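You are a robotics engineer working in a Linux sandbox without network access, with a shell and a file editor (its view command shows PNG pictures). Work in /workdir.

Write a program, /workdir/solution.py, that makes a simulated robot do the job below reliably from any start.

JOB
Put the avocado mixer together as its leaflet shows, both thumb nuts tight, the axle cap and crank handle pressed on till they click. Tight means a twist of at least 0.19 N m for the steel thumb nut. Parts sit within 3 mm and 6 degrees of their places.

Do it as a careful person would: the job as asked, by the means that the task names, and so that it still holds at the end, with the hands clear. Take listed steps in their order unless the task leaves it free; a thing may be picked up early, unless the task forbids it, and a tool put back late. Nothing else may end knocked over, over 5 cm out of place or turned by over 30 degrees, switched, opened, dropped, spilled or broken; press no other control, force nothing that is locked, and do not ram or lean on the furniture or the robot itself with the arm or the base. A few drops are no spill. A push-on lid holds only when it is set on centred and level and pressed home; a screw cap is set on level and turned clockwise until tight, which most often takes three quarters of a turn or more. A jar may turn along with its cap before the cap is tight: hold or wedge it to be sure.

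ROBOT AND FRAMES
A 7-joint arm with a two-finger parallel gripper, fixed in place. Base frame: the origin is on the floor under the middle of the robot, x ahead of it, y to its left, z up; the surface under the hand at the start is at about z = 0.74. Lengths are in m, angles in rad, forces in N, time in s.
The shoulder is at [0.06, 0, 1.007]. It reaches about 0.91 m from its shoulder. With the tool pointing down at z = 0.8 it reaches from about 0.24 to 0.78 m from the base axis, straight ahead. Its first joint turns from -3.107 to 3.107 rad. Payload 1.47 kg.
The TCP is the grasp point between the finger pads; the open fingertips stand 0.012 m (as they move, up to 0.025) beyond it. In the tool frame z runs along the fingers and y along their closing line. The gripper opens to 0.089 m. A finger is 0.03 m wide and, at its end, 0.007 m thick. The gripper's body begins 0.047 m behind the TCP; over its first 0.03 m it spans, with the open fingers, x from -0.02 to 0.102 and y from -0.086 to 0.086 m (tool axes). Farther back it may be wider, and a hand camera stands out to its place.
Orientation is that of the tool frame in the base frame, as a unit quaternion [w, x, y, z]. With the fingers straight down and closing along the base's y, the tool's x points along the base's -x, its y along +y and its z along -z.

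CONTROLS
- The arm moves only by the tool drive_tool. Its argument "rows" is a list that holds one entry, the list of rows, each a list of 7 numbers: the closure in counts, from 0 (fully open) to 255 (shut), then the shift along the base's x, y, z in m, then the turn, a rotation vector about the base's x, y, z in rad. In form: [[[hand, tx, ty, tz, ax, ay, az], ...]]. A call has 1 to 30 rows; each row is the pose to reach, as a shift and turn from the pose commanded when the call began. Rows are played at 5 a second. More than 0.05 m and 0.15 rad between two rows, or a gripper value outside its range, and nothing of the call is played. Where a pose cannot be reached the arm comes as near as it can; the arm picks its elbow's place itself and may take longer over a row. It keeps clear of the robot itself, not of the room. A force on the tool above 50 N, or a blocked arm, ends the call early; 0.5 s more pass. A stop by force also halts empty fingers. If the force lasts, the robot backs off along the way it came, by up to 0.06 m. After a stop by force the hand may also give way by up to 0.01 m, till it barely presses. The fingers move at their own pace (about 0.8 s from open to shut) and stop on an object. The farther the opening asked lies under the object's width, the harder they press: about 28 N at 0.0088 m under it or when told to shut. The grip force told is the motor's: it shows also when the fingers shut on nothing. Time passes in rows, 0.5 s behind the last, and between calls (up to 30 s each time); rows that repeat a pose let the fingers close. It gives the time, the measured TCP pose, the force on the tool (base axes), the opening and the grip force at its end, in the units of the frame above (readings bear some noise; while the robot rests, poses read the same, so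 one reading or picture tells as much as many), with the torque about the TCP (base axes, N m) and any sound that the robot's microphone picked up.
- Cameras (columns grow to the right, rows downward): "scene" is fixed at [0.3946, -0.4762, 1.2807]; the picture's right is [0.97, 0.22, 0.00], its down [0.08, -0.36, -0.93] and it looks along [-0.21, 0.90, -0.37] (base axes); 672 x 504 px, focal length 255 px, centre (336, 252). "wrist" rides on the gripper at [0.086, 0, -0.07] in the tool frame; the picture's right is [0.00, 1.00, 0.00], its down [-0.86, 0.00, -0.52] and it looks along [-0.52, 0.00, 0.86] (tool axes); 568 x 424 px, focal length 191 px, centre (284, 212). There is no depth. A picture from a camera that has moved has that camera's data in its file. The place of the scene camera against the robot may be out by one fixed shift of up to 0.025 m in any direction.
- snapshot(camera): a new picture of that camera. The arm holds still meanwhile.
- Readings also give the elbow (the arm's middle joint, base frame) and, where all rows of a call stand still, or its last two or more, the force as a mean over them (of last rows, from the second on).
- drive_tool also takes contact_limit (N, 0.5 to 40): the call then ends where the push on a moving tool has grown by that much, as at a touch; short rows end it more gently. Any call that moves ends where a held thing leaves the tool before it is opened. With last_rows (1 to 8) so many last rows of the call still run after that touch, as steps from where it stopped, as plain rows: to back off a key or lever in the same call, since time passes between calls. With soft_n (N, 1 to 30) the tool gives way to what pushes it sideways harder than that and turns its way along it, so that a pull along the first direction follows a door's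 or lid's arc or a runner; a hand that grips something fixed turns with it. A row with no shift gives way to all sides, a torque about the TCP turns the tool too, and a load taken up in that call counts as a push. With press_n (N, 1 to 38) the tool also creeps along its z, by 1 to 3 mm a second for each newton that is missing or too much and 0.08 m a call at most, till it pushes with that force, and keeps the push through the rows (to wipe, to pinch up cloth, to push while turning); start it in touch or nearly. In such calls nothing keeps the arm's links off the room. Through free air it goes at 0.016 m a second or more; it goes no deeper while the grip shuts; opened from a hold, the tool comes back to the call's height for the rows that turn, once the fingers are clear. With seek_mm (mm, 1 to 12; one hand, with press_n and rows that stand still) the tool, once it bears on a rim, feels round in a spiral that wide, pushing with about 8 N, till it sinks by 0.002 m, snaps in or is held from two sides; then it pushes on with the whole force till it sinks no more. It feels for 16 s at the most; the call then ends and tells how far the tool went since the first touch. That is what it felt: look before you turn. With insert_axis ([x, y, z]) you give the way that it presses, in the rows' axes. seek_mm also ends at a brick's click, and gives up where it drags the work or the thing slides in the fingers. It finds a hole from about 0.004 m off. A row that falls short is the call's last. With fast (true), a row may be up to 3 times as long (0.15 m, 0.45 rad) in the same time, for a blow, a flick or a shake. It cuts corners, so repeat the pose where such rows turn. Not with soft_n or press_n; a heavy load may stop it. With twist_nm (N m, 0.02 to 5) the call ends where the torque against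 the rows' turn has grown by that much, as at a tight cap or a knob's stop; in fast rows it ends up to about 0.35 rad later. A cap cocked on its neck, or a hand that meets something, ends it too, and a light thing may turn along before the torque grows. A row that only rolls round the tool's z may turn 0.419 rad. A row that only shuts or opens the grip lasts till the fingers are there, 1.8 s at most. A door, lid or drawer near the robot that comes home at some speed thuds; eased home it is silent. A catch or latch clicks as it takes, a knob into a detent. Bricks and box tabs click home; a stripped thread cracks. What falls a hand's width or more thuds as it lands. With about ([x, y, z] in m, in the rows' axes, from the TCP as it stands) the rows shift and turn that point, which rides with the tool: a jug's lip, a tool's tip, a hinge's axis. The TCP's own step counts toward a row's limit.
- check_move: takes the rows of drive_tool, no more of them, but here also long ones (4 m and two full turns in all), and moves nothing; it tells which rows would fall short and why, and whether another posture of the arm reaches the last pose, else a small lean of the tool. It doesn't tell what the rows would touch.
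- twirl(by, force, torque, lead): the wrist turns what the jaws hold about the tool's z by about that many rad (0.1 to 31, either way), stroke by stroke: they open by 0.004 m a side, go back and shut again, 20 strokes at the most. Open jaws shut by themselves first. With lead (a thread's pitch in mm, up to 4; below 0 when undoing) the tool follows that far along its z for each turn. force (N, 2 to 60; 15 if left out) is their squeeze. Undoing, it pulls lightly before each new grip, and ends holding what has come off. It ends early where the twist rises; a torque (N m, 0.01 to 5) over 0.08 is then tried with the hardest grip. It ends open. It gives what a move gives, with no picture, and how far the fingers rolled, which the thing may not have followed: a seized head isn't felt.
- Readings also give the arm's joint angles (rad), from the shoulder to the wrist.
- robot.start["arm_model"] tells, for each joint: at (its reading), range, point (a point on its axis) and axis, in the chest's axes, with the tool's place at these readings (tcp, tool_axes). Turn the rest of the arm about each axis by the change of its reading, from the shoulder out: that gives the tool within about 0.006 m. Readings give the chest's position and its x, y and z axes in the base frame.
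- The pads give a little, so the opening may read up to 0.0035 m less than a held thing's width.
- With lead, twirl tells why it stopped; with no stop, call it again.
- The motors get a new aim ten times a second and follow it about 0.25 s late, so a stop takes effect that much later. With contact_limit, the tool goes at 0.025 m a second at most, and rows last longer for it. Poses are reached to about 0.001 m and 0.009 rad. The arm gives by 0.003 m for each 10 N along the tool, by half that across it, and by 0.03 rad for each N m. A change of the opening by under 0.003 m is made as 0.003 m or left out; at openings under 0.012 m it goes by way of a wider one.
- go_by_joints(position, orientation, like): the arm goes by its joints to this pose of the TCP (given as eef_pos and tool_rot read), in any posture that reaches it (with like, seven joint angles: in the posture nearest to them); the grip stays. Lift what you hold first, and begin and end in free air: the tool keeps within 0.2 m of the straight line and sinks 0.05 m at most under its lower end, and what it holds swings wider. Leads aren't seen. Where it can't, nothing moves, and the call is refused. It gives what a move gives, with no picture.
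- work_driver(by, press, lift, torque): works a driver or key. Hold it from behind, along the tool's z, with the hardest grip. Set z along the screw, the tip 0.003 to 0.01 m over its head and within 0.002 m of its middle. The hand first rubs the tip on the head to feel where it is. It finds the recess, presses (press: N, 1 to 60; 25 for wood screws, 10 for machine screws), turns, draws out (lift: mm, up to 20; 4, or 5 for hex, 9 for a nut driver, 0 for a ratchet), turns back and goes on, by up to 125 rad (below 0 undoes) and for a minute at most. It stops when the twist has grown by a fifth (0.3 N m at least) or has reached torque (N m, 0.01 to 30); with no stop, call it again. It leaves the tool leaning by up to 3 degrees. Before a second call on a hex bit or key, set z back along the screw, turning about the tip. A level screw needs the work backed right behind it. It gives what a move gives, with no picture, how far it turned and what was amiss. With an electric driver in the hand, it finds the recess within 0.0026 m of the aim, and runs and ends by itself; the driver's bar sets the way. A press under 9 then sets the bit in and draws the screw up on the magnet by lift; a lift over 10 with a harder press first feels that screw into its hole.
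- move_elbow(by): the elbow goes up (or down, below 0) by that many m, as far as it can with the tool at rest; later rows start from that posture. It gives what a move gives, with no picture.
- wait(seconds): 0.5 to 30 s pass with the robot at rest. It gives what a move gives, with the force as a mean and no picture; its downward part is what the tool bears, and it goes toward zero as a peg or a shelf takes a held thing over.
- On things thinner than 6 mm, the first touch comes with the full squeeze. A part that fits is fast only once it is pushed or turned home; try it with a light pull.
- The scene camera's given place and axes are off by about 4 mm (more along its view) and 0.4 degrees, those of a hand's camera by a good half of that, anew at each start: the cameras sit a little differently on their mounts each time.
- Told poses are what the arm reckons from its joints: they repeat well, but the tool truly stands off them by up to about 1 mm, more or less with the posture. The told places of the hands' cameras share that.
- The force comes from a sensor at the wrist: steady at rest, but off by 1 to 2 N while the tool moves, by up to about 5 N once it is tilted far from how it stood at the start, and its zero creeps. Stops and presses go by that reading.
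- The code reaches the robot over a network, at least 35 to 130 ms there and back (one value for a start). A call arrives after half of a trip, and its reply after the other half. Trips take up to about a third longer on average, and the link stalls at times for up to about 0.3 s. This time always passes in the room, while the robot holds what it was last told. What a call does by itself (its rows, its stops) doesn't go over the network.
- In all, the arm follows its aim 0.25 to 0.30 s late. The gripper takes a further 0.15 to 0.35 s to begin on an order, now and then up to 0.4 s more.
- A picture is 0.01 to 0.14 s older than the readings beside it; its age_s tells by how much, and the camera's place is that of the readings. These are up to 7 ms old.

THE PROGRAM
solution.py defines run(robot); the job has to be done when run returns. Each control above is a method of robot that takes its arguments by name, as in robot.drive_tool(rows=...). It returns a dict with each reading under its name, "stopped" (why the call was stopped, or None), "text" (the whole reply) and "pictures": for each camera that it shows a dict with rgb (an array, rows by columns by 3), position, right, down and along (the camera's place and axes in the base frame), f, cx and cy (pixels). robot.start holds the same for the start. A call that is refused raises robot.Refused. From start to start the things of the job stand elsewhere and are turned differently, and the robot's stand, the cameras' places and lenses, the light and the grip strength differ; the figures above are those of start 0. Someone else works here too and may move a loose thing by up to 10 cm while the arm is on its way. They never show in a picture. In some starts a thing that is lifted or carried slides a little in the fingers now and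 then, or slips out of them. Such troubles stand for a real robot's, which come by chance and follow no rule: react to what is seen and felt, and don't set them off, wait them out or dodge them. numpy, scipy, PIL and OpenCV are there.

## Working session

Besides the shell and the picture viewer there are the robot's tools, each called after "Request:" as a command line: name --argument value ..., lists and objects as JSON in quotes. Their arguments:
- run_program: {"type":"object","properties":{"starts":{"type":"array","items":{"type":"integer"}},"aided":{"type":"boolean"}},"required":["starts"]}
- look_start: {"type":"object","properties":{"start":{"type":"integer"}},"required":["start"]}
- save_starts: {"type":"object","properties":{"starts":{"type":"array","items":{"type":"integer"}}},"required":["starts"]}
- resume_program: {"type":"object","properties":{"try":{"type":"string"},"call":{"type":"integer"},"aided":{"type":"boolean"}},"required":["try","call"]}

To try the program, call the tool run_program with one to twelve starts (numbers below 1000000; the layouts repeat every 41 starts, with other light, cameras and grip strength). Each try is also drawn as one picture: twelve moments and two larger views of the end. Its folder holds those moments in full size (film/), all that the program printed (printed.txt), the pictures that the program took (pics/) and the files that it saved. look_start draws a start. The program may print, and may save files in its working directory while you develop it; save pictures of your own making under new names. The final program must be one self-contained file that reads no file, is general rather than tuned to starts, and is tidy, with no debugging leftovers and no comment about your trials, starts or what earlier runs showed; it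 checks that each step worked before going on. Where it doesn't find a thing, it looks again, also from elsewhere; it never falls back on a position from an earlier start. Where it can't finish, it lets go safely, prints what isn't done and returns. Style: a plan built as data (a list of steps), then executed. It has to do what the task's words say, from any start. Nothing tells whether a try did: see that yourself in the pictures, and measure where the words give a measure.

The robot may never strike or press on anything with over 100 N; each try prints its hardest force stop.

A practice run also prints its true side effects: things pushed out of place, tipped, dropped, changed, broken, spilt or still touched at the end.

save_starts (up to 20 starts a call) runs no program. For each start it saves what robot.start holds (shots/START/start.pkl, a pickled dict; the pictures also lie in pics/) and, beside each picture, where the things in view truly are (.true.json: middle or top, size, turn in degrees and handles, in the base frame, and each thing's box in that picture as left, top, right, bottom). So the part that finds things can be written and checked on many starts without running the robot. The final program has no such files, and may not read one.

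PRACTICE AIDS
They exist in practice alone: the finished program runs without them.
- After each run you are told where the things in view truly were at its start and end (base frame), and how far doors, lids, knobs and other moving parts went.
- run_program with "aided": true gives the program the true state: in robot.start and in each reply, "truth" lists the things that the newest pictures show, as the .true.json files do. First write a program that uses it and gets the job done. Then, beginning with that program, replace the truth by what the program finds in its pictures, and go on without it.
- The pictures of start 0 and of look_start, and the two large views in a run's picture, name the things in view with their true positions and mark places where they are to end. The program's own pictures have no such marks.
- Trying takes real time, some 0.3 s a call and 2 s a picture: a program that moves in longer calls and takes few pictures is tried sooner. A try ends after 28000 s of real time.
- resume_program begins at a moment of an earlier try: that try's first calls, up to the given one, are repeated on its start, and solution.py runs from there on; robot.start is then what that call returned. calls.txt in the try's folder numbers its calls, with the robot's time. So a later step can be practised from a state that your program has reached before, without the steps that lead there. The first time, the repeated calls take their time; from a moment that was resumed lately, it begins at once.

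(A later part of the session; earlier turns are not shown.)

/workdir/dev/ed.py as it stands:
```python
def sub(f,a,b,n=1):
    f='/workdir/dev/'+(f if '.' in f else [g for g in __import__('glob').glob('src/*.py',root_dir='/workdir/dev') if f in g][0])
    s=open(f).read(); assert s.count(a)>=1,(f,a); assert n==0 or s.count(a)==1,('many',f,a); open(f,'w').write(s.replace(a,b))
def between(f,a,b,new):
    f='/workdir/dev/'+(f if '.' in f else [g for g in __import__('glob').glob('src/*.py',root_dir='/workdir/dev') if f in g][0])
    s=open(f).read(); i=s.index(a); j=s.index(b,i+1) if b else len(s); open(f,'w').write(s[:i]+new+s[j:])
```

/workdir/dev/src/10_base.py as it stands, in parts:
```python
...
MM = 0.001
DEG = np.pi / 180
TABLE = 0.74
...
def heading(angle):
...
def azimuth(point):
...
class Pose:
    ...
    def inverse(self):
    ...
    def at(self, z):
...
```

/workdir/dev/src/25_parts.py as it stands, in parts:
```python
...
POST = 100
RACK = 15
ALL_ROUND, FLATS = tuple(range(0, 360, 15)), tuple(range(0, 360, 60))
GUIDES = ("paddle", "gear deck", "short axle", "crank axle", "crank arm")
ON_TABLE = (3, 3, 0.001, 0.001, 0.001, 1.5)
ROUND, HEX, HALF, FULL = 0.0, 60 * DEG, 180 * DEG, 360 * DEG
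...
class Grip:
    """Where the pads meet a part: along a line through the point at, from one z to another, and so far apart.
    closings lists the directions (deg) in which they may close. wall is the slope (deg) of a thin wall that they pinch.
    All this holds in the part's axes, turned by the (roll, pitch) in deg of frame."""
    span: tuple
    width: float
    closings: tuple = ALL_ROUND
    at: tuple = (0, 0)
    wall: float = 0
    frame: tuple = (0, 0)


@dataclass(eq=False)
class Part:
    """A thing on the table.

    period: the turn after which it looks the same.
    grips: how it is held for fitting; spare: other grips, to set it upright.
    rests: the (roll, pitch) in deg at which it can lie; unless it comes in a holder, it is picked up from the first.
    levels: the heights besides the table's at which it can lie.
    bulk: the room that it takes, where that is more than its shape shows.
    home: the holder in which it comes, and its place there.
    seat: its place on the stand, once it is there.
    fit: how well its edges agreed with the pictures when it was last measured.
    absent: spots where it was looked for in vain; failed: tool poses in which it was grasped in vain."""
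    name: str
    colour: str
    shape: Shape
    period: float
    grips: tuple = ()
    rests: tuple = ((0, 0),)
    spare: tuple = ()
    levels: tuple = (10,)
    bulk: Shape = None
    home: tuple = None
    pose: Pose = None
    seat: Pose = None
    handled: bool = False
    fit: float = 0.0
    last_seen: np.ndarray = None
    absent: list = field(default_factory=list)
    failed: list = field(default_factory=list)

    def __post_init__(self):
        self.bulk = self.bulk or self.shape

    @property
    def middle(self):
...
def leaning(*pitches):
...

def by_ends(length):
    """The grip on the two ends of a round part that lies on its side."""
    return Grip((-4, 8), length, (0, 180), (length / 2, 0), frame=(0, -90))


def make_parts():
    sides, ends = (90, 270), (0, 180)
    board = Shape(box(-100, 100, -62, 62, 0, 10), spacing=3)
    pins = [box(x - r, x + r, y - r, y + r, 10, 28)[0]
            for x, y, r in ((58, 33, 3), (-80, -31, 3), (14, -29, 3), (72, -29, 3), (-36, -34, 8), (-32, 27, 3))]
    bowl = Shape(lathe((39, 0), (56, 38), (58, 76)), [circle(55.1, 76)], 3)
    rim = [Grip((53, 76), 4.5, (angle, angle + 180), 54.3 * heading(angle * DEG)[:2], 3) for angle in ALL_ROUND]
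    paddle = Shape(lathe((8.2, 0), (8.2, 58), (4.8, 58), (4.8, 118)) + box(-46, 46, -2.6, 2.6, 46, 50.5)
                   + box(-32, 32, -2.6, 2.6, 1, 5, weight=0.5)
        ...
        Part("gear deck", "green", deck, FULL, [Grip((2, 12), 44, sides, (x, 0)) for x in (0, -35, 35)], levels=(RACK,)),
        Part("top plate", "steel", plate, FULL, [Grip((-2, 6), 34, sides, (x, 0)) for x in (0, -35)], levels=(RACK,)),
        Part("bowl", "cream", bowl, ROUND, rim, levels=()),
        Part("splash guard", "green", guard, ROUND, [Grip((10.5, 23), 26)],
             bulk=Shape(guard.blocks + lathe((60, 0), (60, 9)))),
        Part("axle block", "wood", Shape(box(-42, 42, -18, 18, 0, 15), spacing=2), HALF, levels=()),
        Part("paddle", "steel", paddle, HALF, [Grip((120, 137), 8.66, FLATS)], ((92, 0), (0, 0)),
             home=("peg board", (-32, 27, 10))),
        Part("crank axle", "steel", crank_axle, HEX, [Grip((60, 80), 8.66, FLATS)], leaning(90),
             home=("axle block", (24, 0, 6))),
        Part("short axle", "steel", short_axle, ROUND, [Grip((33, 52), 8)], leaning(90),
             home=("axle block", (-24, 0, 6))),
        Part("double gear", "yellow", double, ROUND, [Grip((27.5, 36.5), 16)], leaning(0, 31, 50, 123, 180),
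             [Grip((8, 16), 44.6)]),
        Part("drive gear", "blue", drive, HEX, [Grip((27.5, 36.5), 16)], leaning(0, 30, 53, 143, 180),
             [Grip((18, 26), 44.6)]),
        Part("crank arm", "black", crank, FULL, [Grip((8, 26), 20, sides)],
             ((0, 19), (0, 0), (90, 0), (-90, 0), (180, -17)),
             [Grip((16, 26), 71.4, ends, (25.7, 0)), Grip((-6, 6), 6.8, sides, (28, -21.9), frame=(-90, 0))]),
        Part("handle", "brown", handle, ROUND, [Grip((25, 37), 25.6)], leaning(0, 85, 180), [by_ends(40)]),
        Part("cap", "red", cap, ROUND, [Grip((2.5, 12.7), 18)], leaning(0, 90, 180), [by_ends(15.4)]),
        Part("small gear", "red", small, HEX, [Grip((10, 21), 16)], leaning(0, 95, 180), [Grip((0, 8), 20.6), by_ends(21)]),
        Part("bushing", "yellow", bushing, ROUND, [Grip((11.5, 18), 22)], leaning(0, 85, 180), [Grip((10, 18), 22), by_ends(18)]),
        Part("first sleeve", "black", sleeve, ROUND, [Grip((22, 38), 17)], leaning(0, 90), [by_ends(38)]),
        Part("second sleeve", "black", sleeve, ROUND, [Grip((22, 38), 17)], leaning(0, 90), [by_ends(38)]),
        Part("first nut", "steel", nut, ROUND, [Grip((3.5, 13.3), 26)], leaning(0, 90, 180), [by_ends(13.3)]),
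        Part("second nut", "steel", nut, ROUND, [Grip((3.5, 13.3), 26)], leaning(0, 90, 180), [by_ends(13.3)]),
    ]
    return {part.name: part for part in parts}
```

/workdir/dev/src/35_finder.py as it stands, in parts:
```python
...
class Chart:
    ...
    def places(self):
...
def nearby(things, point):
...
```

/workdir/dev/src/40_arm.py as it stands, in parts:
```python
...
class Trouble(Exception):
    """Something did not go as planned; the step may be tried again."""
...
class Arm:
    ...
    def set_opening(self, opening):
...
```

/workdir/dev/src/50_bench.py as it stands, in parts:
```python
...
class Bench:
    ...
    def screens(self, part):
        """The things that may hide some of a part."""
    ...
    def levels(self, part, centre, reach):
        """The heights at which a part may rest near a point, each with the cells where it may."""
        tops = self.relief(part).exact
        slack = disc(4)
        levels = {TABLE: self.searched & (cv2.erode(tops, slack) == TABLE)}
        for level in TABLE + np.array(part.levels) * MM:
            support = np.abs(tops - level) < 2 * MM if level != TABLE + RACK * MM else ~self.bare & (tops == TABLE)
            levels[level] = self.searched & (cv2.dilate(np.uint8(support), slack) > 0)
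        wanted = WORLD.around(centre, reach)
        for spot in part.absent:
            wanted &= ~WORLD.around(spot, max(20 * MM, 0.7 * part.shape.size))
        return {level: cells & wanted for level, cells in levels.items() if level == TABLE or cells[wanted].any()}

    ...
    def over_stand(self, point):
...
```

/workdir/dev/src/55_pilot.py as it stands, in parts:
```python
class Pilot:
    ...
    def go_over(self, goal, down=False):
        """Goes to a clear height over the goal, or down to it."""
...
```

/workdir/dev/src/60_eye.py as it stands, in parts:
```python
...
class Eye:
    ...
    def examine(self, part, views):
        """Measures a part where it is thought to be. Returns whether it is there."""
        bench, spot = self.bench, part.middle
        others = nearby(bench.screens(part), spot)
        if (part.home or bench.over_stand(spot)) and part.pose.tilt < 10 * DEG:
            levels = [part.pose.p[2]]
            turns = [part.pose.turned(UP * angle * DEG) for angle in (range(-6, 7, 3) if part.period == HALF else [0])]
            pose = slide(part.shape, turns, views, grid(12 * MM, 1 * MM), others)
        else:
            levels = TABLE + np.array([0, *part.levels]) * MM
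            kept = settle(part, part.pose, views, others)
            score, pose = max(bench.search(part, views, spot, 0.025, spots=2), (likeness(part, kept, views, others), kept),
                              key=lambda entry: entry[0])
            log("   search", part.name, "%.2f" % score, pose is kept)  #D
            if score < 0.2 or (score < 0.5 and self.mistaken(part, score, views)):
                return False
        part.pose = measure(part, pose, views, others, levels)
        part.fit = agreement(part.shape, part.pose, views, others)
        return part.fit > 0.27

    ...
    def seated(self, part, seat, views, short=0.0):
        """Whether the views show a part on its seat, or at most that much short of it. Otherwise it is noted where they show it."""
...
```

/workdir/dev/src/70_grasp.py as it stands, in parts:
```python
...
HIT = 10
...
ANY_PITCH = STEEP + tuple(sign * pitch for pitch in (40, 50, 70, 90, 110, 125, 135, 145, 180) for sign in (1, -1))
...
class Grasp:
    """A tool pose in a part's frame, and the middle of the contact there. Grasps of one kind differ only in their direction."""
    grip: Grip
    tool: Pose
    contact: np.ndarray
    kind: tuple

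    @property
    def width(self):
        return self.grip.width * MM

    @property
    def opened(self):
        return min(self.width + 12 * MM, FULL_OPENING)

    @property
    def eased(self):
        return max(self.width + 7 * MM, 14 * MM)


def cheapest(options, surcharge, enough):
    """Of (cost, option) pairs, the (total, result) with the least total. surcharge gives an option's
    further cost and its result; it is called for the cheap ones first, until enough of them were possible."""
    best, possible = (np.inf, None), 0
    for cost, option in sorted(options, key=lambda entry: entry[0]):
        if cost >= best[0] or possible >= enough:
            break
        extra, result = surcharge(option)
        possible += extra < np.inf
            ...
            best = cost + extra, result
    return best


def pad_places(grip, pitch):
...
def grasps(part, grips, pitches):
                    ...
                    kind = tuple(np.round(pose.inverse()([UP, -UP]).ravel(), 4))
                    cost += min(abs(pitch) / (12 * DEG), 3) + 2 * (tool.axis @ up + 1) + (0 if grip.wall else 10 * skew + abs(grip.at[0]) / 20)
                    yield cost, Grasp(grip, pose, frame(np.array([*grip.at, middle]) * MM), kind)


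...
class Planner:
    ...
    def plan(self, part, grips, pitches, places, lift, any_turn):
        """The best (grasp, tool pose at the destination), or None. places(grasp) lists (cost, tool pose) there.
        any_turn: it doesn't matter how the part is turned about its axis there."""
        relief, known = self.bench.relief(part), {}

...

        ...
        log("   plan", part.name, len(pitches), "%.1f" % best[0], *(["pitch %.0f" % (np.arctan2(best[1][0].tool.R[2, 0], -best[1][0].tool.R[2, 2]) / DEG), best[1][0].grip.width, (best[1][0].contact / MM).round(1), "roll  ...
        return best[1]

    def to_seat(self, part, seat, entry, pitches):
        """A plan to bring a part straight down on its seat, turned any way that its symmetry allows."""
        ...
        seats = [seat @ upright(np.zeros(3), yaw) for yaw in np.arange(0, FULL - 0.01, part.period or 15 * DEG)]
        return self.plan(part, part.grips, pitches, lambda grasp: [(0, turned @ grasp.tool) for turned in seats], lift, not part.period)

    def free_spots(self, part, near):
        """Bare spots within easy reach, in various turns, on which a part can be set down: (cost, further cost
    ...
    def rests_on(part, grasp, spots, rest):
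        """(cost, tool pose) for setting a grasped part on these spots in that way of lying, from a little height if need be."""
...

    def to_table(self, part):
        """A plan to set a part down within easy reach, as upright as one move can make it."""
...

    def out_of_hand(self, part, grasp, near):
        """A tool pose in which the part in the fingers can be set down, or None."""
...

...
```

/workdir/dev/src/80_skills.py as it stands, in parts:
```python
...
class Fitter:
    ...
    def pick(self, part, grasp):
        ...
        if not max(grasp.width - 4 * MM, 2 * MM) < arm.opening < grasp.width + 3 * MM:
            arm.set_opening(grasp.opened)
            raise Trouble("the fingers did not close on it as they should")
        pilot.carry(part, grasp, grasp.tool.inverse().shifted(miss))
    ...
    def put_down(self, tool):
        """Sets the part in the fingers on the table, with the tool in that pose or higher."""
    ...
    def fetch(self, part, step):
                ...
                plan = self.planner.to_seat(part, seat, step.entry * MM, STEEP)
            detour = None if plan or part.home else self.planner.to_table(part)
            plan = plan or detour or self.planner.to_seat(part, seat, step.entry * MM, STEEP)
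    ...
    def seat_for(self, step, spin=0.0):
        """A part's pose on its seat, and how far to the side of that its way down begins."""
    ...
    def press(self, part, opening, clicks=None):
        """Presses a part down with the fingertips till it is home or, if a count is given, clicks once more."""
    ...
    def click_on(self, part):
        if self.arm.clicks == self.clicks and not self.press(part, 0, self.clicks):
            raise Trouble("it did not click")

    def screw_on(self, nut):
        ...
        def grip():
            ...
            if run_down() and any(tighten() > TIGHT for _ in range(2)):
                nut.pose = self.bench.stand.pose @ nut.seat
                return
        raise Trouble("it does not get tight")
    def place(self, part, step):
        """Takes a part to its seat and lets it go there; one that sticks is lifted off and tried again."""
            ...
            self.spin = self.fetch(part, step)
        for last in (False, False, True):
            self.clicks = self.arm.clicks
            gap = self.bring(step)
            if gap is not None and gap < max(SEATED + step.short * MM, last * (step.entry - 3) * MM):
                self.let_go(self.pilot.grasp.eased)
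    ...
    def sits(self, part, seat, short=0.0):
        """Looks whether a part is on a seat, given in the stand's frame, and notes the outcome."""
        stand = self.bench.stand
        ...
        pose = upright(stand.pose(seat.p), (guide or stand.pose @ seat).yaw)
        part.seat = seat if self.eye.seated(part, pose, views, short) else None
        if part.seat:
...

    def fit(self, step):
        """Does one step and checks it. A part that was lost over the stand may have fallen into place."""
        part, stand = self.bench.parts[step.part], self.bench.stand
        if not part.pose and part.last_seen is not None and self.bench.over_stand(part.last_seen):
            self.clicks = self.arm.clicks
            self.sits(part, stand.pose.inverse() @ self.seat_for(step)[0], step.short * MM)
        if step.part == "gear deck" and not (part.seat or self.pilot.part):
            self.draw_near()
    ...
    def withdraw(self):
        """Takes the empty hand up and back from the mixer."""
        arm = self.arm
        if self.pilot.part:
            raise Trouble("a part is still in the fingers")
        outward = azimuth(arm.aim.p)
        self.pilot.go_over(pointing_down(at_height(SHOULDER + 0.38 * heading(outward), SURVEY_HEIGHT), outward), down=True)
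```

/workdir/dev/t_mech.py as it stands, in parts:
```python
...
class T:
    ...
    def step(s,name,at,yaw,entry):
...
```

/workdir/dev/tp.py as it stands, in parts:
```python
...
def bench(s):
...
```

```bash
cd /workdir/dev; sed -n 1,200p src/30_vision.py; cat tf.py
```

```text
# ---------------------------------------------------------------- pictures and fitting

def ramp(values, none, full):
    return np.clip((values - none) / (full - none), 0, 1)


def colour_maps(rgb):
    """How much each pixel looks like each of the colours that matter, with the blue table as the standard."""
    r, g, b = np.log(rgb + 6).transpose(2, 0, 1)
    x, y, light = r - g, b - g, np.maximum(np.maximum(r, g), b)
    bluish = (x - y < -0.28) & (x - y > -0.7) & (y > 0.1) & (b > np.log(80))
    if bluish.mean() > 0.02:
        x, y = x - np.median(x[bluish]) - 0.2, y - np.median(y[bluish]) + 0.27
    light = light - (np.median(light[bluish]) if bluish.mean() > 0.02 else np.log(160))
    warm = x - y
    green = ramp(x, -0.08, -0.18) * ramp(y, 0.12, 0.03)
    plain = ramp(warm, -0.34, -0.22) * (1 - green)
    maps = {
        "table": ramp(warm, -0.22, -0.32) * ramp(warm, -0.78, -0.66) * ramp(light, -0.85, -0.6) * ramp(y, 0.06, 0.14),
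        "green": green,
        "blue": ramp(warm, -0.62, -0.8),
        "yellow": ramp(y, -0.2, -0.4) * ramp(x, -0.15, -0.05) * ramp(x, 0.5, 0.35),
        "red": ramp(x, 0.2, 0.45) * ramp(y, -0.3, -0.1),
        "brown": ramp(x, 0.03, 0.15) * ramp(x, 0.9, 0.6) * ramp(y, -0.45, -0.3) * ramp(light, 0.05, -0.15),
        "black": ramp(light - 1.2 * warm, 0.05, -0.2) * ramp(light, -0.1, -0.25) * ramp(np.abs(warm + 0.27), 0.38, 0.25),
        "steel": plain * ramp(warm, 0.15, 0.06) * ramp(light, -0.7, -0.45),
        "cream": plain * ramp(warm, 0.45, 0.3) * ramp(light, -0.5, -0.25),
        "wood": ramp(warm, -0.02, 0.1) * ramp(warm, 0.75, 0.55) * ramp(light, -0.6, -0.35) * (1 - green),
    }
    return {name: (255 * share).astype(np.uint8) for name, share in maps.items()}


class View:
    """A picture with its camera's pose (x right, y down, z ahead) and the things that may hide others in it."""

    def __init__(self, picture, correction=Pose(), screens=()):
        self.told = Pose(picture["position"], np.array([picture[key] for key in ("right", "down", "along")]).T)
        self.told.R = Rotation.from_matrix(self.told.R).as_matrix()
        self.pose = self.told @ correction
        self.f = picture["f"]
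        self.centre = np.array([picture["cx"], picture["cy"]]) - 0.5
        self.smooth = cv2.GaussianBlur(np.asarray(picture["rgb"])[..., :3].astype(np.float32), (0, 0), 0.6)
        self.colours = colour_maps(self.smooth)
        self.clear = 1 - self.outline(screens)
        self.clear[[0, -1]] = self.clear[:, [0, -1]] = 0

    def pixels(self, points):
        local = (points - self.pose.p) @ self.pose.R
        return self.centre + self.f * local[..., :2] / np.maximum(local[..., 2:], 1e-3)

    def outline(self, things):
        """The pixels that these shapes cover in their poses."""
        mask = np.zeros(self.smooth.shape[:2], np.uint8)
        for shape, pose in things:
            for block in shape.blocks:
                corners = self.pixels(pose(np.vstack([block.low, block.high]))).clip(-2000, 2000)
                cv2.fillConvexPoly(mask, cv2.convexHull(np.round(16 * corners).astype(np.int32)), 1, shift=4)
        return mask

    def sample(self, pixels, image=None):
        image = self.smooth if image is None else image
        rows = np.asarray(pixels, np.float32).reshape(len(pixels), -1, 2)
        values = cv2.remap(image, rows, None, cv2.INTER_LINEAR, borderMode=cv2.BORDER_REPLICATE)
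        return values.reshape(pixels.shape[:-1] + image.shape[2:])

    def open_to(self, points, others=()):
        """Whether each point lies in the picture with nothing known in front of it."""
        seen = self.sample(self.pixels(points), self.clear) > 0
        for shape, pose in others:
            back = pose.inverse()
            seen &= ~shape.hides(back(points), back(self.pose.p), 0.3 * MM)
        return seen

    def edges(self, shape, pose, others=()):
        """A shape's visible edge points (its own frame), their normals in the picture and their weights."""
        points, tangents, weights = shape.edges(pose.inverse()(self.pose.p))
        if not len(points):
            return points, points[:, :2], weights
        world = pose(points)
        steps = self.pixels(world + 0.1 * MM * tangents @ pose.R.T) - self.pixels(world)
        lengths = np.linalg.norm(steps, axis=1)
        weights = weights * np.minimum(1, lengths * shape.spacing / (0.1 * MM) / 1.5)
        seen = self.open_to(world, others) & (lengths > 1e-3)
        return points[seen], (steps[seen] / lengths[seen, None])[:, ::-1] * (1, -1), weights[seen]

    def contrast(self, pixels, normals):
        """How clearly an edge with these normals passes through these pixels, from 0 to 1."""
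        along = normals[..., ::-1] * (1, -1)
        across, lengthwise = (np.linalg.norm(self.sample(pixels + step) - self.sample(pixels - step), axis=-1)
                              for step in (0.8 * normals, 0.8 * along))
        strength = np.maximum(across - lengthwise, 0)
        return strength / (strength + 18)

    def nearest_edges(self, pixels, normals, reach):
        """The distance along each normal to the likeliest edge, and how much it can be trusted."""
        offsets = np.arange(-reach - 1, reach + 1.01, 0.5)
        line = pixels[:, None] + offsets[:, None] * normals[:, None]
        along = 0.8 * (normals[:, ::-1] * (1, -1))[:, None]
        profile = (self.sample(line) + self.sample(line + along) + self.sample(line - along)) / 3
        slope = np.linalg.norm(profile[:, 2:] - profile[:, :-2], axis=-1)
        before, middle, after = slope[:, :-2], slope[:, 1:-1], slope[:, 2:]
        worth = np.sqrt(middle) * np.exp(-0.5 * (offsets[2:-2] / (0.7 * reach)) ** 2)
        best = np.argmax(np.where((middle >= before) & (middle > after), worth, 0), 1)
        before, middle, after = (row[np.arange(len(best)), best] for row in (before, middle, after))
        peak = (middle >= before) & (middle > after)
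        fine = 0.25 * (before - after) / np.minimum(before - 2 * middle + after, -1e-6)
        return offsets[2:-2][best] + fine.clip(-0.25, 0.25), peak * middle ** 2 / (middle ** 2 + 12 ** 2)


def agreement(shape, pose, views, others=(), shifts=None):
    """How well a shape's edges lie on those of the pictures, for the pose or for each shift of it."""
    moves = np.zeros((1, 3)) if shifts is None else shifts
    total, count = np.zeros(len(moves)), 1e-9
    for view in views:
        points, normals, weights = view.edges(shape, pose, others)
        if len(points):
            total += view.contrast(view.pixels(pose(points) + moves[:, None]), normals) @ weights
            count += weights.sum()
    return total[0] / count if shifts is None else total / count


def pulls(view, shape, pose, others, reach):
    """For each visible edge point: its place, the pixels it gains per metre, the pixels it lacks, and its weight."""
    points, normals, weights = view.edges(shape, pose, others)
    world = pose(points)
    if not len(points):
        return world, world, weights, weights
    pixels = view.pixels(world)
    gaps, trust = view.nearest_edges(pixels, normals, reach)
    rates = np.stack([((view.pixels(world + 1e-5 * e) - pixels) * normals).sum(1) / 1e-5 for e in np.eye(3)], 1)
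    return world, rates, gaps, trust * weights


def robust_step(equations, gone, reach):
    """The step that closes the gaps, held back towards the first guess and heedless of strays."""
    rows, gaps, trust = (np.concatenate(column) for column in zip(*equations))
    step = np.zeros(len(gone))
    for _ in range(4):
        weights = trust / (1 + ((gaps - rows @ step) / (0.35 * reach)) ** 2)
        step = np.linalg.solve(rows.T * weights @ rows + np.eye(len(gone)), rows.T @ (weights * gaps) - gone)
    return step


def refine(shape, pose, views, spread, others=(), pivot=None, axes=np.eye(3), reaches=(4, 3, 2, 1.5, 1.5)):
    """Pulls a pose onto the pictures' edges. spread: how far it may shift along (mm) and turn about (deg) the axes."""
    pivot = shape.middle if pivot is None else pivot
    basis = np.kron(np.eye(2), axes) * spread * np.repeat([MM, DEG], 3)
    gone = np.zeros(6)
    for reach in reaches:
        centre = pose(pivot)
        equations = []
        for view in views:
            world, rates, gaps, trust = pulls(view, shape, pose, others, reach)
            equations.append((np.hstack([rates, np.cross(world - centre, rates)]) @ basis, gaps, trust))
        step = robust_step(equations, gone, reach)
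        gone += step
        move = basis @ step
        pose = pose.turned(move[3:], centre).shifted(move[:3])
    return pose


def calibrate(things, views):
    """The camera's offset from its told place, by things whose poses are known roughly.
    things lists (shape, pose, spread), with the spread as in refine."""
    spreads = np.concatenate([np.repeat([2.5 * MM, 0.004], 3)] + [spread * np.repeat([MM, DEG], 3) for *_, spread in things])
    poses, gone = [pose for _, pose, _ in things], np.zeros(len(spreads))
    for reach in (6, 5, 4, 3, 2, 2, 1.5, 1.5):
        equations = []
        for view, (k, (shape, *_)) in itertools.product(views, enumerate(things)):
            world, rates, gaps, trust = pulls(view, shape, poses[k], (), reach)
            rows = np.zeros((len(world), len(spreads)))
            rows[:, :6] = np.hstack([-rates @ view.pose.R, -np.cross(world - view.pose.p, rates) @ view.pose.R])
            rows[:, 6 * k + 6:6 * k + 12] = np.hstack([rates, np.cross(world - poses[k].p, rates)])
            equations.append((rows * spreads, gaps, trust))
        step = robust_step(equations, gone, reach)
        gone += step
        poses = [pose.turned(move[3:]).shifted(move[:3]) for pose, move in zip(poses, (step * spreads).reshape(-1, 6)[1:])]
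        correction = Pose((gone * spreads)[:3], turn((gone * spreads)[3:6]))
        for view in views:
            view.pose = view.told @ correction
    return correction


def grid(reach, step, first=EX, second=EY):
    """Shifts on a square grid within a circle."""
    ticks = np.arange(-int(reach / step), int(reach / step) + 1) * step
    a, b = (part.ravel() for part in np.meshgrid(ticks, ticks))
    inside = np.hypot(a, b) <= reach + 1e-9
    return a[inside, None] * first + b[inside, None] * second


def slide(shape, poses, views, shifts, others=()):
    """The best of these poses under all these shifts."""
    scores = np.array([agreement(shape, pose, views, others, shifts) for pose in poses])
    i, j = np.unravel_index(np.argmax(scores), scores.shape)
    return poses[i].shifted(shifts[j])
from util import *
import glob,cv2,sys,time
exec(''.join(open(f).read() for f in sorted(glob.glob('src/*.py'))))
from dimfit import overlay
def log(*a): print(*a)
MOUNT=Pose((.086,0,-.07),Rotation.from_matrix(np.array([[0,1,0],[-.857,0,-.515],[-.515,0,.857]]).T).as_matrix())
def views(run,op=.0888,pick=None):
    V=[]
    for f in sorted(glob.glob(f'../runs/{run}/pics/*wrist.png'))[pick or slice(None)]:
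        p=load(f[:-4]); t=View(p).told@MOUNT.inverse(); V.append(View(p,Pose(),[(hand_shape(op),t)]))
    return V
TN={'stand':'mixer stand','bowl':'mixer bowl','paddle':'mashing paddle','bushing':'brass bushing','first sleeve':'spacer sleeve','second sleeve':'spacer sleeve','first nut':'steel thumb nut','second nut':'steel thumb nut','cap':'axle cap','handle':'crank handle'}
def centre(part,pose):
    c=pose(part.shape.corners); return (c.min(0)+c.max(0))/2
if __name__=='__main__':
  for s in map(int,sys.argv[1:]):
    T=pickle.load(open(f'../runs/009_start{s}/truth.pkl','rb')); V=views(f'009_start{s}'); P=make_parts()
    W=Chart(SHOULDER,1,.004); free=(W.shares(V,'table',[TABLE])[0]>.5).astype(np.uint8); free=cv2.morphologyEx(free,cv2.MORPH_OPEN,disc(2)); dist=cv2.distanceTransform(1-free,cv2.DIST_L2,3)*W.step
    allowed=lambda p:W.read(dist,p)<.07
    for part in P.values():
        if 'second' in part.name or part.home: continue
        t0=time.time()
        G=matches(part,V,SHOULDER+.45*heading(55*DEG),.6,allowed,[],[TABLE+l*MM for l in part.levels]); G.sort(key=lambda g:-g[0]*g[1])
        tr=[np.array(t['centre']) for t in T if t['name']==TN.get(part.name,part.name)]
        if part.name=='stand':
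            c,po=calibrate(part.shape,G[0][2],best_views(V,G[0][2].p,5))
            for v in V: v.pose=v.told@c
        print(s,part.name.ljust(13),'%.1fs'%(time.time()-t0),' '.join('%02.0f/%02.0f%s'%(100*a,100*b,'*%d'%(po.tilt/DEG) if any(np.linalg.norm((centre(part,po)-c)[:2])<.012 for c in tr) else '') for a,b,po in G[:7]),'' if tr else 'no truth')
```

```bash
cd /workdir/runs; for s in 2 8 10; do echo "#### $s"; sed -n '/== 16/,$p' 024_start$s/log.txt | cut -c1-150 | head -42; done
```

```text
#### 2
== 16 handle call 885 t=1442 cpu=63
   search handle 0.48 True
   located c889 p131 [0.656 0.149 0.751] r 0.61 fit 0.57 
   plan handle 7 inf
   plan handle 31 13.0 pitch 55 25.6 [ 0.   0.  29.9] roll -39 2
   there? 0.54 of 0.54, fit 0.57 [-0.8  0.8  0. ]
   picked w 25.5 [ 0.2 -0.   1.3] [-1.  -1.2  3. ]
     >> 895 stopped in row 8: the held thing left the tool; the commanded pose is now the measured one
  TROUBLE it slipped out of the fingers
   search handle 0.00 False
   not at handle [0.656 0.149 0.751] 0
   search handle 0.46 False
   located c909 p138 [0.664 0.196 0.751] r 0.64 fit 0.54 
   plan handle 7 inf
   plan handle 31 inf
   plan handle 31 2.1 pitch 45 40 [-2.  0. 20.] roll 77 -74
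   there? 0.51 of 0.51, fit 0.54 [0. 0. 0.]
   picked w 39.9 [-0.1  0.   0.2] [-0.5 -0.3  0.4]
   search handle 0.47 False
   located c922 p141 [0.642 0.142 0.751] r 0.60 fit 0.55 
   plan handle 7 inf
   plan handle 31 3.8 pitch -45 25.6 [ 0.  0. 31.] roll 17 74
     >> 924 out of reach, approached as far as the arm can row 1
   there? 0.57 of 0.57, fit 0.55 [0.8 0.8 0. ]
   picked w 25.2 [-0.2  0.  -0.1] [ 0.  -1.5  1.6]
   search handle 0.55 False
   located c936 p144 [0.642 0.142 0.76 ] r 0.60 fit 0.59 
   plan handle 7 0.0 pitch 0 25.6 [ 0.  0. 31.] roll 1 -2
   there? 0.60 of 0.60, fit 0.59 [0.8 0.  0. ]
   picked w 25.5 [ 0.4 -0.  -0.4] [-0.4 -0.5  0.4]
   hold 0.50 0.49 [0. 0. 0.] [0. 0. 0.]
   in hand c943 p146 
   stand stayed? 0.52 of 0.54
   gap -0.0 [0.5 0.4] [-0.4  0.4  0.6] clicks 0
   press 14 gap -1.5 [-1.8  1.4  6.5] clicks 0
   press 14 gap -2.5 [-2.6  1.7  9.5] clicks 0
   press 14 gap -3.3 [-2.3  1.6 11.2] clicks 0
   press 14 gap -3.6 [-3.   1.6 12.7] clicks 0
   press 21 gap -4.1 [-2.6  2.1 15.8] clicks 0
   press 21 gap -4.3 [-2.6  1.6 17.2] clicks 0
   press 28 gap -4.5 [-3.1  1.4 22.1] clicks 0
     >> 961 heard snap
#### 8
== 16 handle call 692 t=1148 cpu=61
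   search handle 0.48 False
   located c696 p132 [0.47  0.049 0.751] r 0.41 fit 0.56 
   plan handle 7 inf
   plan handle 31 5.9 pitch -45 25.6 [ 0.   0.  30.7] roll -6 -35
     >> 698 out of reach, approached as far as the arm can row 1
   there? 0.53 of 0.53, fit 0.56 [2.4 0.8 0. ]
   picked w 25.5 [-0.2 -0.  -0. ] [ 0.3 -1.  -0.1]
     >> 704 out of reach, approached as far as the arm can row 1
   search handle 0.56 False
   located c711 p135 [0.464 0.048 0.76 ] r 0.41 fit 0.60 
   plan handle 7 0.0 pitch 0 25.6 [ 0.  0. 31.] roll -7 -5
   there? 0.63 of 0.63, fit 0.60 [0.8 0.  0. ]
   picked w 25.5 [0.3 0.  0. ] [ 0.5 -0.9  0.3]
     >> 718 out of reach, approached as far as the arm can row 1
   hold 0.54 0.50 [0. 0. 0.] [0. 0. 0.]
   in hand c719 p137 
   stand stayed? 0.55 of 0.58
   gap -0.1 [-0.3  1.2] [-0.3  0.2  1.1] clicks 0
     >> 727 out of reach, approached as far as the arm can row 1
   press 14 gap -0.9 [-1.4  1.1  6.8] clicks 0
   press 14 gap -1.5 [-2.3  1.5 10.1] clicks 0
   press 14 gap -1.8 [-1.8  1.7 11.3] clicks 0
   press 21 gap -2.6 [-2.5  1.7 15.8] clicks 0
   press 21 gap -2.9 [-2.5  1.5 17.8] clicks 0
     >> 736 heard snap
   press 28 gap -4.2 [-3.4  1.6 23. ] clicks 1
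     >> 740 out of reach, approached as far as the arm can row 1
     >> 743 out of reach, approached as far as the arm can row 1
   stand jump 0.3 fit 0.58
   seated? 0.32 0.37 [0.8 2.3 1.3] [1.8 2.5 4.2] tilt 1.5
   seat c744 p139  stand ERR [ 1.   1.5 -0. ] tilt 0/0 dyaw 0.4
  TROUBLE it does not sit in its place
     >> 747 out of reach, approached as far as the arm can row 1
     >> 750 out of reach, approached as far as the arm can row 1
   located c751 p141 [0.524 0.31  0.951] r 0.56 fit 0.63 
   plan handle 7 0.1 pitch 0 25.6 [ 0.  0. 31.] roll -51 -5
   there? 0.63 of 0.63, fit 0.63 [ 0.8 -0.8  0. ]
   picked w 25.5 [-0.3  0.  -0.3] [ 0.5 -0.8  0. ]
     >> 758 out of reach, approached as far as the arm can row 1
   hold 0.28 0.41 [0. 0. 0.] [  0. -13.  -0.]
   in hand c759 p143 
#### 10
== 16 handle call 657 t=1119 cpu=63
   search handle 0.49 True
   located c661 p125 [0.672 0.109 0.751] r 0.62 fit 0.58 
   plan handle 7 inf
   plan handle 31 3.8 pitch -45 25.6 [ 0.  0. 31.] roll -13 78
   there? 0.59 of 0.59, fit 0.58 [1.6 0.  0. ]
   picked w 25.7 [ 0.3 -0.  -0.5] [ 0.6 -0.6  0.3]
     >> 668 out of reach, approached as far as the arm can row 1
   search handle 0.58 False
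   located c675 p128 [0.651 0.11  0.76 ] r 0.60 fit 0.62 
   plan handle 7 0.0 pitch 0 25.6 [ 0.  0. 31.] roll 4 1
   there? 0.61 of 0.61, fit 0.62 [0. 0. 0.]
   picked w 25.7 [-0.3 -0.  -0.5] [0.6 0.  0.3]
   hold 0.39 0.34 [0. 0. 0.] [0. 0. 0.]
   in hand c682 p130 
   stand stayed? 0.59 of 0.59
   gap 0.0 [-0.2  0.8] [-0.5  0.3  1. ] clicks 0
   press 14 gap -2.2 [-1.3  1.   6.3] clicks 0
   press 14 gap -2.7 [-1.8  1.2  9.1] clicks 0
   press 14 gap -3.1 [-2.   1.3 11.1] clicks 0
   press 21 gap -3.8 [-2.1  1.4 15.2] clicks 0
   press 21 gap -4.0 [-1.8  1.5 16.6] clicks 0
     >> 698 heard snap
   press 21 gap -5.1 [-2.5  1.6 18.4] clicks 1
   stand jump 0.6 fit 0.59
   seated? 0.41 0.42 [1.3 2.2 4.2] [1.3 2.2 4.4] tilt 1.3
   seat c704 p132  stand ERR [ 0.4  0.6 -0. ] tilt 1/0 dyaw -0.0
  TROUBLE it does not sit in its place
   located c709 p134 [0.513 0.437 0.952] r 0.63 fit 0.65 
   plan handle 7 0.1 pitch 0 25.6 [ 0.  0. 31.] roll -61 -1
   there? 0.73 of 0.73, fit 0.65 [ 1.6 -0.8  0. ]
   picked w 25.7 [-0.1 -0.   0.4] [ 0.5 -0.   0.4]
   hold 0.23 0.32 [-0. -0.  0.] [  0. -20.  -0.]
   in hand c716 p136 
   stand stayed? 0.55 of 0.59
   gap 5.1 [-0.6  1.1] [-1.   0.6 -1.4] clicks 1
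   press 14 gap -3.1 [-1.6  1.1  6.4] clicks 1
   press 14 gap -4.0 [-2.2  1.4  9.7] clicks 1
   press 14 gap -4.2 [-2.2  1.2 11.1] clicks 1
   press 21 gap -4.7 [-2.7  0.9 15.4] clicks 1
   press 21 gap -4.9 [-2.3  1.2 17.7] clicks 1
   press 28 gap -5.0 [-2.8  1.8 22.2] clicks 1
```

```bash
cd /workdir/runs; grep -h "^   plan" 02[24]_start*/log.txt | awk '$(NF-0)!="inf"' | grep " 31 " | sed 's/   plan //' | awk '{printf "%s; ", $0}' | sed 's/\[[^]]*\]//g; s/roll [-0-9]* [-0-9]*//g; s/ 31 / /g' | fold -w 200; echo; for f in 02[24]_start*; do awk -v f=$f '/^==/{h=$3" "$4} /picked/{n=0} /left the tool/{print f,h,$0}' $f/log.txt | cut -c1-90; done; for f in 02[24]_start*; do awk -v f=$f '/^==/{h=$3" "$4} /seated\?/{if(h~/nut|cap/) print h,$0}' $f/log.txt; done | awk '{print $1,$4,$5}' | sort | awk '{printf "%s %s %s; ", $1,$2,$3}' | fold -w 200
```

```text
double gear 14.4 pitch -70 44.6  ; double gear 13.6 pitch 145 44.6  ; double gear 15.6 pitch -145 44.6  ; crank arm 4.5 pitch 76 6.8  ; crank arm 5.5 pitch -34 71.4  ; crank arm 7 3.4 pitch 0 20  ; ha
ndle 4.1 pitch -45 25.6  ; handle 3.8 pitch -45 25.6  ; small gear 3.6 pitch -72 21  ; small gear 5.9 pitch -40 16  ; second nut 4.7 pitch 34 26  ; handle 4.2 pitch -45 25.6  ; handle 13.2 pitch -34 2
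5.6  ; handle 14.7 pitch 55 25.6  ; handle 16.2 pitch -40 25.6  ; handle 17.6 pitch 50 25.6  ; crank arm 4.5 pitch -63 6.8  ; crank arm 9.4 pitch 55 71.4  ; handle 13.0 pitch 55 25.6  ; handle 2.1 pit
ch 45 40  ; handle 3.8 pitch -45 25.6  ; handle 4.2 pitch 55 25.6  ; handle 4.0 pitch -40 25.6  ; handle 7.3 pitch 69 40  ; crank arm 5.5 pitch -90 71.4  ; crank arm 6.6 pitch -40 71.4  ; handle 5.9 p
itch -45 25.6  ; handle 3.7 pitch -72 40  ; handle 4.3 pitch -34 25.6  ; 
022_start1 paddle call      >> 190 stopped in row 11: the held thing left the tool; the co
022_start2 double gear      >> 230 stopped in row 10: the held thing left the tool; the co
022_start5 top plate      >> 381 stopped in row 6: the held thing left the tool; the comma
024_start10 first nut      >> 409 stopped in row 5: the held thing left the tool; the comm
024_start10 crank arm      >> 635 stopped in row 6: the held thing left the tool; the comm
024_start11 second nut      >> 653 stopped in row 6: the held thing left the tool; the com
024_start2 gear deck      >> 254 stopped in row 6: the held thing left the tool; the comma
024_start2 handle call      >> 895 stopped in row 8: the held thing left the tool; the com
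024_start8 bushing call      >> 218 stopped in row 4: the held thing left the tool; the co
cap 0.64 0.64; cap 0.66 0.66; cap 0.69 0.70; first 0.54 0.53; first 0.54 0.54; first 0.54 0.54; first 0.56 0.56; first 0.58 0.22; first 0.58 0.57; first 0.58 0.58; first 0.59 0.60; first 0.60 0.60; fi
rst 0.64 0.64; first 0.67 0.67; second 0.33 0.32; second 0.51 0.49; second 0.51 0.51; second 0.53 0.54; second 0.54 0.54; second 0.56 0.56; second 0.56 0.57; second 0.59 0.60; second 0.60 0.59; second
 0.60 0.60; second 0.63 0.62; 
```

```bash
cd /workdir/runs; ls 024_start1; sed -n 1,5p 024_start1/calls.txt; sed -n '/== 5 /,$p' 024_start1/log.txt | cut -c1-150 | head -24; grep -h located 024_start7/log.txt | tail -1;  grep -h located 024_start12/log.txt | tail -5; cat ../dev/tp.py
```

```text
calls.txt
film
film.png
log.txt
maps.npz
pics
printed.txt
shots.pkl
solution.py
state0.pkl
state1.pkl
state2.pkl
state3.pkl
state4.pkl
state5.pkl
state6.pkl
1 0.9 s drive_tool
2 3.2 s drive_tool
3 6.2 s drive_tool
4 7.1 s move_elbow
5 7.3 s snapshot
== 5 short axle call 201 t=398 cpu=46
   located c205 p55 [0.608 0.078 0.772] r 0.55 fit 0.63 ERR [-0.3  0.6  0.5] tilt 0/0
   plan short axle 7 0.5 pitch 0 8 [ 0.   0.  43.2] roll -26 -0
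   there? 0.50 of 0.50, fit 0.63 [ 1.6 -0.8  0. ]
   picked w 8.1 [ 0.1  0.  -0.2] [ 0.1  0.4 -0.1]
   hold 0.53 0.45 [0. 0. 0.] [0. 0. 0.]
   in hand c212 p57 ERR [-0.3 -0.1 -0. ] tilt 0/0
   stand stayed? 0.57 of 0.54
   gap -0.1 [0.4 0.3] [0.2 0.1 0.7] clicks 0
   stand jump 0.4 fit 0.54
   seated? 0.48 0.47 [ 0.1  1.3 -0.2] [0.1 1.3 0.9] tilt 1.1
   seat c221 p59 ERR [-0.8  0.   0.5] tilt 0/0 stand ERR [-0.1  0.2  0. ] tilt 0/0 dyaw 0.2
== 6 crank axle call 221 t=430 cpu=47
   located c225 p61 [0.64  0.042 0.791] r 0.58 fit 0.49 ERR [0.  0.4 0.5] tilt 0/0 dyaw -1.4
   plan crank axle 7 0.4 pitch 0 8.66 [ 0.  0. 70.] roll -24 -58
   there? 0.47 of 0.47, fit 0.49 [ 1.6 -0.8  0. ]
   picked w 8.7 [-0.5  0.  -0.4] [ 0.1  0.2 -0.4]
  TROUBLE it slipped out of the fingers
   located c235 p64 [0.64  0.042 0.791] r 0.58 fit 0.34 ERR [ 61.6  51.3 -34.5] tilt 0/3 dyaw -3.3
   plan crank axle 7 0.4 pitch 0 8.66 [ 0.  0. 70.] roll 30 -58
   there? 0.19 of 0.19, fit 0.34 [ 0.8 -0.8  0. ]
   picked w 0.0 [-0.5 -0.  -0.3] [ 0.1  0.2 -0.5]
  TROUBLE the fingers did not close on it as they should
   located c245 p67 [0.639 0.042 0.791] r 0.58 fit 0.27 ERR [37.3 30.2  6.5] tilt 0/0 dyaw 7.1
   located c598 p129 [0.684 0.578 0.752] r 0.85 fit 0.65 
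   located c563 p113 [0.732 0.067 0.751] r 0.68 fit 0.57 
   located c581 p120 [0.829 0.103 0.75 ] r 0.78 fit 0.49 
   located c591 p123 [0.829 0.102 0.75 ] r 0.78 fit 0.51 
   located c600 p126 [0.829 0.102 0.749] r 0.78 fit 0.50 
   located c609 p129 [0.83  0.102 0.751] r 0.78 fit 0.48 
from tf import *
def log(*a):
    t=' '.join(map(str,a))
    if 'pitch 0 ' not in t or ' 31 ' in t: print(t)
def bench(s):
    import rl,os
    if not os.path.exists(f'/tmp/bench{s}.pkl'): return rl.state(sorted(glob.glob(f'/workdir/runs/*_start{s}/state0.pkl'))[-1].split('/')[3],0)[0]
    B=Bench(); P,B.top,B.ground,B.bare,B.searched=pickle.load(open(f'/tmp/bench{s}.pkl','rb'))
    for n,(p,R) in P.items(): B.parts[n].pose=Pose(p,R)
    return B
if __name__=='__main__':
  for s in map(int,sys.argv[1:]):
    B=bench(s); st=B.stand; t0=time.time(); print('=====',s,'over',overreach(st.pose))
    pulls=plan_pulls(B) if overreach(st.pose)>.015 else []
    for side,a in pulls:
        t=pulling_pose(B,side,PULL*heading(a)); st.pose=trailed(st.pose,side,PULL*heading(a)); print((side,round(a/DEG),t and round(180-t.tilt/DEG)),end=' ')
    print('->',overreach(st.pose),'%.1fs'%(time.time()-t0))
    if abs(wrap(st.pose.yaw - azimuth(st.pose.p) + 150 * DEG)) > 90 * DEG: st.pose = st.pose.turned(UP * HALF)
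    F=Fitter.__new__(Fitter); F.bench=B; F.planner=PL=Planner(B)
    for step in PLAN:
        part=B.parts[step.part]; t0=time.time(); seat=F.seat_for(step)[0]
        for k in range(4):
            plan=PL.to_seat(part,seat,step.entry*MM,MILD if (k<1 or part.pose.tilt>.4) and not part.home else STEEP)
            if plan: break
            d=PL.to_table(part)
            if not d: print('   NO WAY',part.name,radius(part.middle),part.pose.tilt/DEG); break
            part.pose=d[1]@d[0].tool.inverse(); print('      restaged at r %.2f z %.1f tilt %.0f'%(radius(part.middle),(part.pose(part.shape.corners)[:,2].min()-TABLE)/MM,part.pose.tilt/DEG))
        part.pose=seat; part.seat=st.pose.inverse()@seat
        if step.finish=='screw_on': r=PL.to_screw(part); print('      stroke',r and (round(r[1]/DEG),round(180-r[0].tilt/DEG)))
        elif step.finish: r=PL.to_press(part.top+UP*.005,.0135 if step.finish=='press_in' else 0); print('      press',r and round(180-r.tilt/DEG))
        if time.time()-t0>2: print('      %.1fs'%(time.time()-t0))
```

```bash
cd /workdir/dev; cat > /tmp/e1.py <<'EOF'
from ed import *
# --- parts
sub('parts','''    All this holds in the part's axes, turned by the (roll, pitch) in deg of frame."""''','''    All this holds in the part's axes, turned by the (roll, pitch) in deg of frame. doubt is the cost of an unsure grip."""''')
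sub('parts','''    frame: tuple = (0, 0)

''','''    frame: tuple = (0, 0)
    doubt: float = 0

''')
sub('parts','''    seat: its place on the stand, once it is there.
''','''    seat: its place on the stand, once it is there; fast: it was felt to click or to get tight there.
''')
sub('parts','''    handled: bool = False
''','''    handled: bool = False
    fast: bool = False
''')
sub('parts','''    levels: the heights besides the table's at which it can lie.
''','''    levels: the heights besides the table's at which it can lie, before it has been handled.
''')
sub('parts','''RACK = 15
''','''RACK = 15
LEDGES = (10, RACK, 89, 124, 168)
''')
sub('parts','''    @property
    def top(self):
        return self.pose(self.shape.peak)
''','''    @property
    def top(self):
        return self.pose(self.shape.peak)

    @property
    def ledges(self):
        """The heights above the table at which it may lie now: once handled, it may have fallen on anything."""
        return TABLE + np.array(LEDGES if self.handled else self.levels) * MM
''')
between('parts','def by_ends(length):','def make_parts','''def by_ends(length, width):
    """The grips on the two ends of a round part that lies on its side: straight, or from corner to corner."""
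    return [Grip((-4, 8), length * np.cos(skew * DEG) + width * np.sin(skew * DEG), tuple({skew, -skew, 180 + skew, 180 - skew} - {-0}) or (0,),
                 (length / 2, 0), frame=(0, -90), doubt=3 * bool(skew)) for skew in (0, 30, -30, 60, -60)]


''')
between('parts','def by_ends(length, width):','def make_parts','''def by_ends(length, width):
    """The grips on the two ends of a round part that lies on its side: straight, or from corner to corner."""
    return [Grip((-4, 8), np.abs(heading(skew * DEG)) @ (length, width, 0), (skew, skew + 180), (length / 2, 0),
                 frame=(0, -90), doubt=3 * bool(skew)) for skew in (0, 30, -30, 60, -60)]


''')
sub('parts','[by_ends(40)]','by_ends(40, 23)')
sub('parts','[by_ends(15.4)]','by_ends(15.4, 17)')
sub('parts','''leaning(0, 95, 180), [Grip((0, 8), 20.6), by_ends(21)]),''','''leaning(0, 95, 180),
             [Grip((0, 8), 20.6), *by_ends(21, 18)]),''')
sub('parts','''leaning(0, 85, 180), [Grip((10, 18), 22), by_ends(18)]),''','''leaning(0, 85, 180),
             [Grip((10, 18), 22), *by_ends(18, 19)]),''')
sub('parts','[by_ends(38)]','by_ends(38, 17)',0)
sub('parts','[by_ends(13.3)]','by_ends(13.3, 23)',0)
sub('parts','[Grip((60, 80), 8.66, FLATS)], leaning(90),','[Grip((60, 80), 8.66, FLATS)], leaning(90, 0),')
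sub('parts','[Grip((33, 52), 8)], leaning(90),','[Grip((33, 52), 8)], leaning(90, 0),')
# --- bench
sub('bench','''        for level in TABLE + np.array(part.levels) * MM:
            support = np.abs(tops - level) < 2 * MM if level != TABLE + RACK * MM else ~self.bare & (tops == TABLE)
''','''        for level in part.ledges:
            support = np.abs(np.where(self.bare | (tops > TABLE), tops, TABLE + RACK * MM) - level) < 2 * MM
''')
# --- eye
sub('eye','''        others = nearby(bench.screens(part), spot)
        if (part.home or bench.over_stand(spot)) and part.pose.tilt < 10 * DEG:
            levels = [part.pose.p[2]]
''','''        others, enough = nearby(bench.screens(part), spot), 0.27
        if (part.home or bench.over_stand(spot)) and part.pose.tilt < 10 * DEG:
            levels, enough = [part.pose.p[2]], max(enough, 0.75 * part.fit * part.handled)
''')
sub('eye','levels = TABLE + np.array([0, *part.levels]) * MM','levels = [TABLE, *part.ledges]')
sub('eye','return part.fit > 0.27','return part.fit > enough')
# --- grasp
sub('grasp','''                    cost += min(abs(pitch) / (12 * DEG), 3) + 2 * (tool.axis @ up + 1) + (0 if grip.wall else 10 * skew + abs(grip.at[0]) / 20)
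''','''                    cost += min(abs(pitch) / (12 * DEG), 3) + 2 * (tool.axis @ up + 1) + grip.doubt
                    cost += 0 if grip.wall else 10 * skew + abs(grip.at[0]) / 20
''')
sub('grasp','''        """The best (grasp, tool pose at the destination), or None. places(grasp) lists (cost, tool pose) there.
''','''        """The cost and the best (grasp, tool pose at the destination), or None. places(grasp) lists (cost, tool pose) there.
''')
sub('grasp','''        return best[1]

    def to_seat''','''        return best

    def to_seat''')
sub('grasp','for turned in seats], lift, not part.period)','for turned in seats], lift, not part.period)[1]')
between('grasp','    def to_table(self, part):','    def out_of_hand','''    def to_table(self, part, limit):
        """A plan to set a part down within easy reach, as upright as one move under that cost can make it."""
        spots, options = self.free_spots(part, part.middle), []
        for rest in sorted(part.rests, key=lambda angles: np.hypot(*angles)):
            options.append(self.plan(part, [*part.grips, *part.spare], ANY_PITCH,
                                     lambda grasp: self.rests_on(part, grasp, spots, rest), 0.04, part.period <= HEX))
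            if options[-1][0] < limit:
                break
        return min(options, key=lambda option: option[0])[1]

''')
# --- skills
sub('skills','self.planner.to_table(part)','self.planner.to_table(part, np.inf if moves else HIT)')
sub('skills','''            arm.set_opening(grasp.opened)
            raise Trouble("the fingers did not close''','''            if arm.opening < 1.5 * MM:
                part.absent, part.pose = [part.middle], None
            arm.set_opening(grasp.opened)
            raise Trouble("the fingers did not close''')
sub('skills','''        if self.arm.clicks == self.clicks and not self.press(part, 0, self.clicks):
            raise Trouble("it did not click")
''','''        part.fast = self.arm.clicks > self.clicks or self.press(part, 0, self.clicks)
        if not part.fast:
            raise Trouble("it did not click")
''')
sub('skills','''                nut.pose = self.bench.stand.pose @ nut.seat
''','''                nut.pose, nut.fast = self.bench.stand.pose @ nut.seat, True
''')
sub('skills','''        """Looks whether a part is on a seat, given in the stand's frame, and notes the outcome."""''','''        """Whether a part is on a seat, given in the stand's frame, by feel or else by sight. Notes the outcome."""''')
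sub('skills','part.seat = seat if self.eye.seated(part, pose, views, short) else None','part.seat = seat if part.fast or self.eye.seated(part, pose, views, short) else None')
between('skills','    def fit(self, step):','        if step.part == "gear deck"','''    def fit(self, step):
        """Does one step and checks it. A part that was let go or lost over the stand in an earlier try may be in place."""
        part, stand = self.bench.parts[step.part], self.bench.stand
        if not (part.fast or self.pilot.part) and part.handled and self.bench.over_stand(part.last_seen):
            self.sits(part, part.seat or stand.pose.inverse() @ self.seat_for(step)[0], step.short * MM)
''')
sub('skills','''        if step.finish:
''','''        if step.finish and not part.fast:
''')
sub('skills','''        for last in (False, False, True):
            self.clicks = self.arm.clicks
''','''        self.clicks = self.arm.clicks
        for last in (False, False, True):
''')
sub('skills','''        """Takes the empty hand up and back from the mixer."""
        arm = self.arm
        if self.pilot.part:
            raise Trouble("a part is still in the fingers")
        outward = azimuth(arm.aim.p)
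        self.pilot.go_over(''','''        """Takes the hand up and back from the mixer; a part that is still in it goes back to where it came from."""
        pilot = self.pilot
        if pilot.part:
            self.put_down(pilot.source @ pilot.grasp.tool)
        outward = azimuth(self.arm.aim.p)
        pilot.go_over(''')
EOF
python - < /tmp/e1.py; grep -n "self.clicks\|\.clicks" src/80_skills.py | cut -c1-140
```

```text
34:        self.clicks = self.spin = 0
173:            log("   gap %.1f" % (gap() / MM), ((arm.here.p - goal.p)[:2] / MM).round(1), (arm.force - zero).round(1), "clicks", arm.clic
226:            log("   press", force, "gap %.1f" % (gap / MM), (arm.force - zero).round(1), "clicks", arm.clicks)  #D
228:            done = arm.clicks > clicks if clicks is not None else stalled and gap < 0.3 * MM
240:        part.fast = self.arm.clicks > self.clicks or self.press(part, 0, self.clicks)
304:        self.clicks = self.arm.clicks
```

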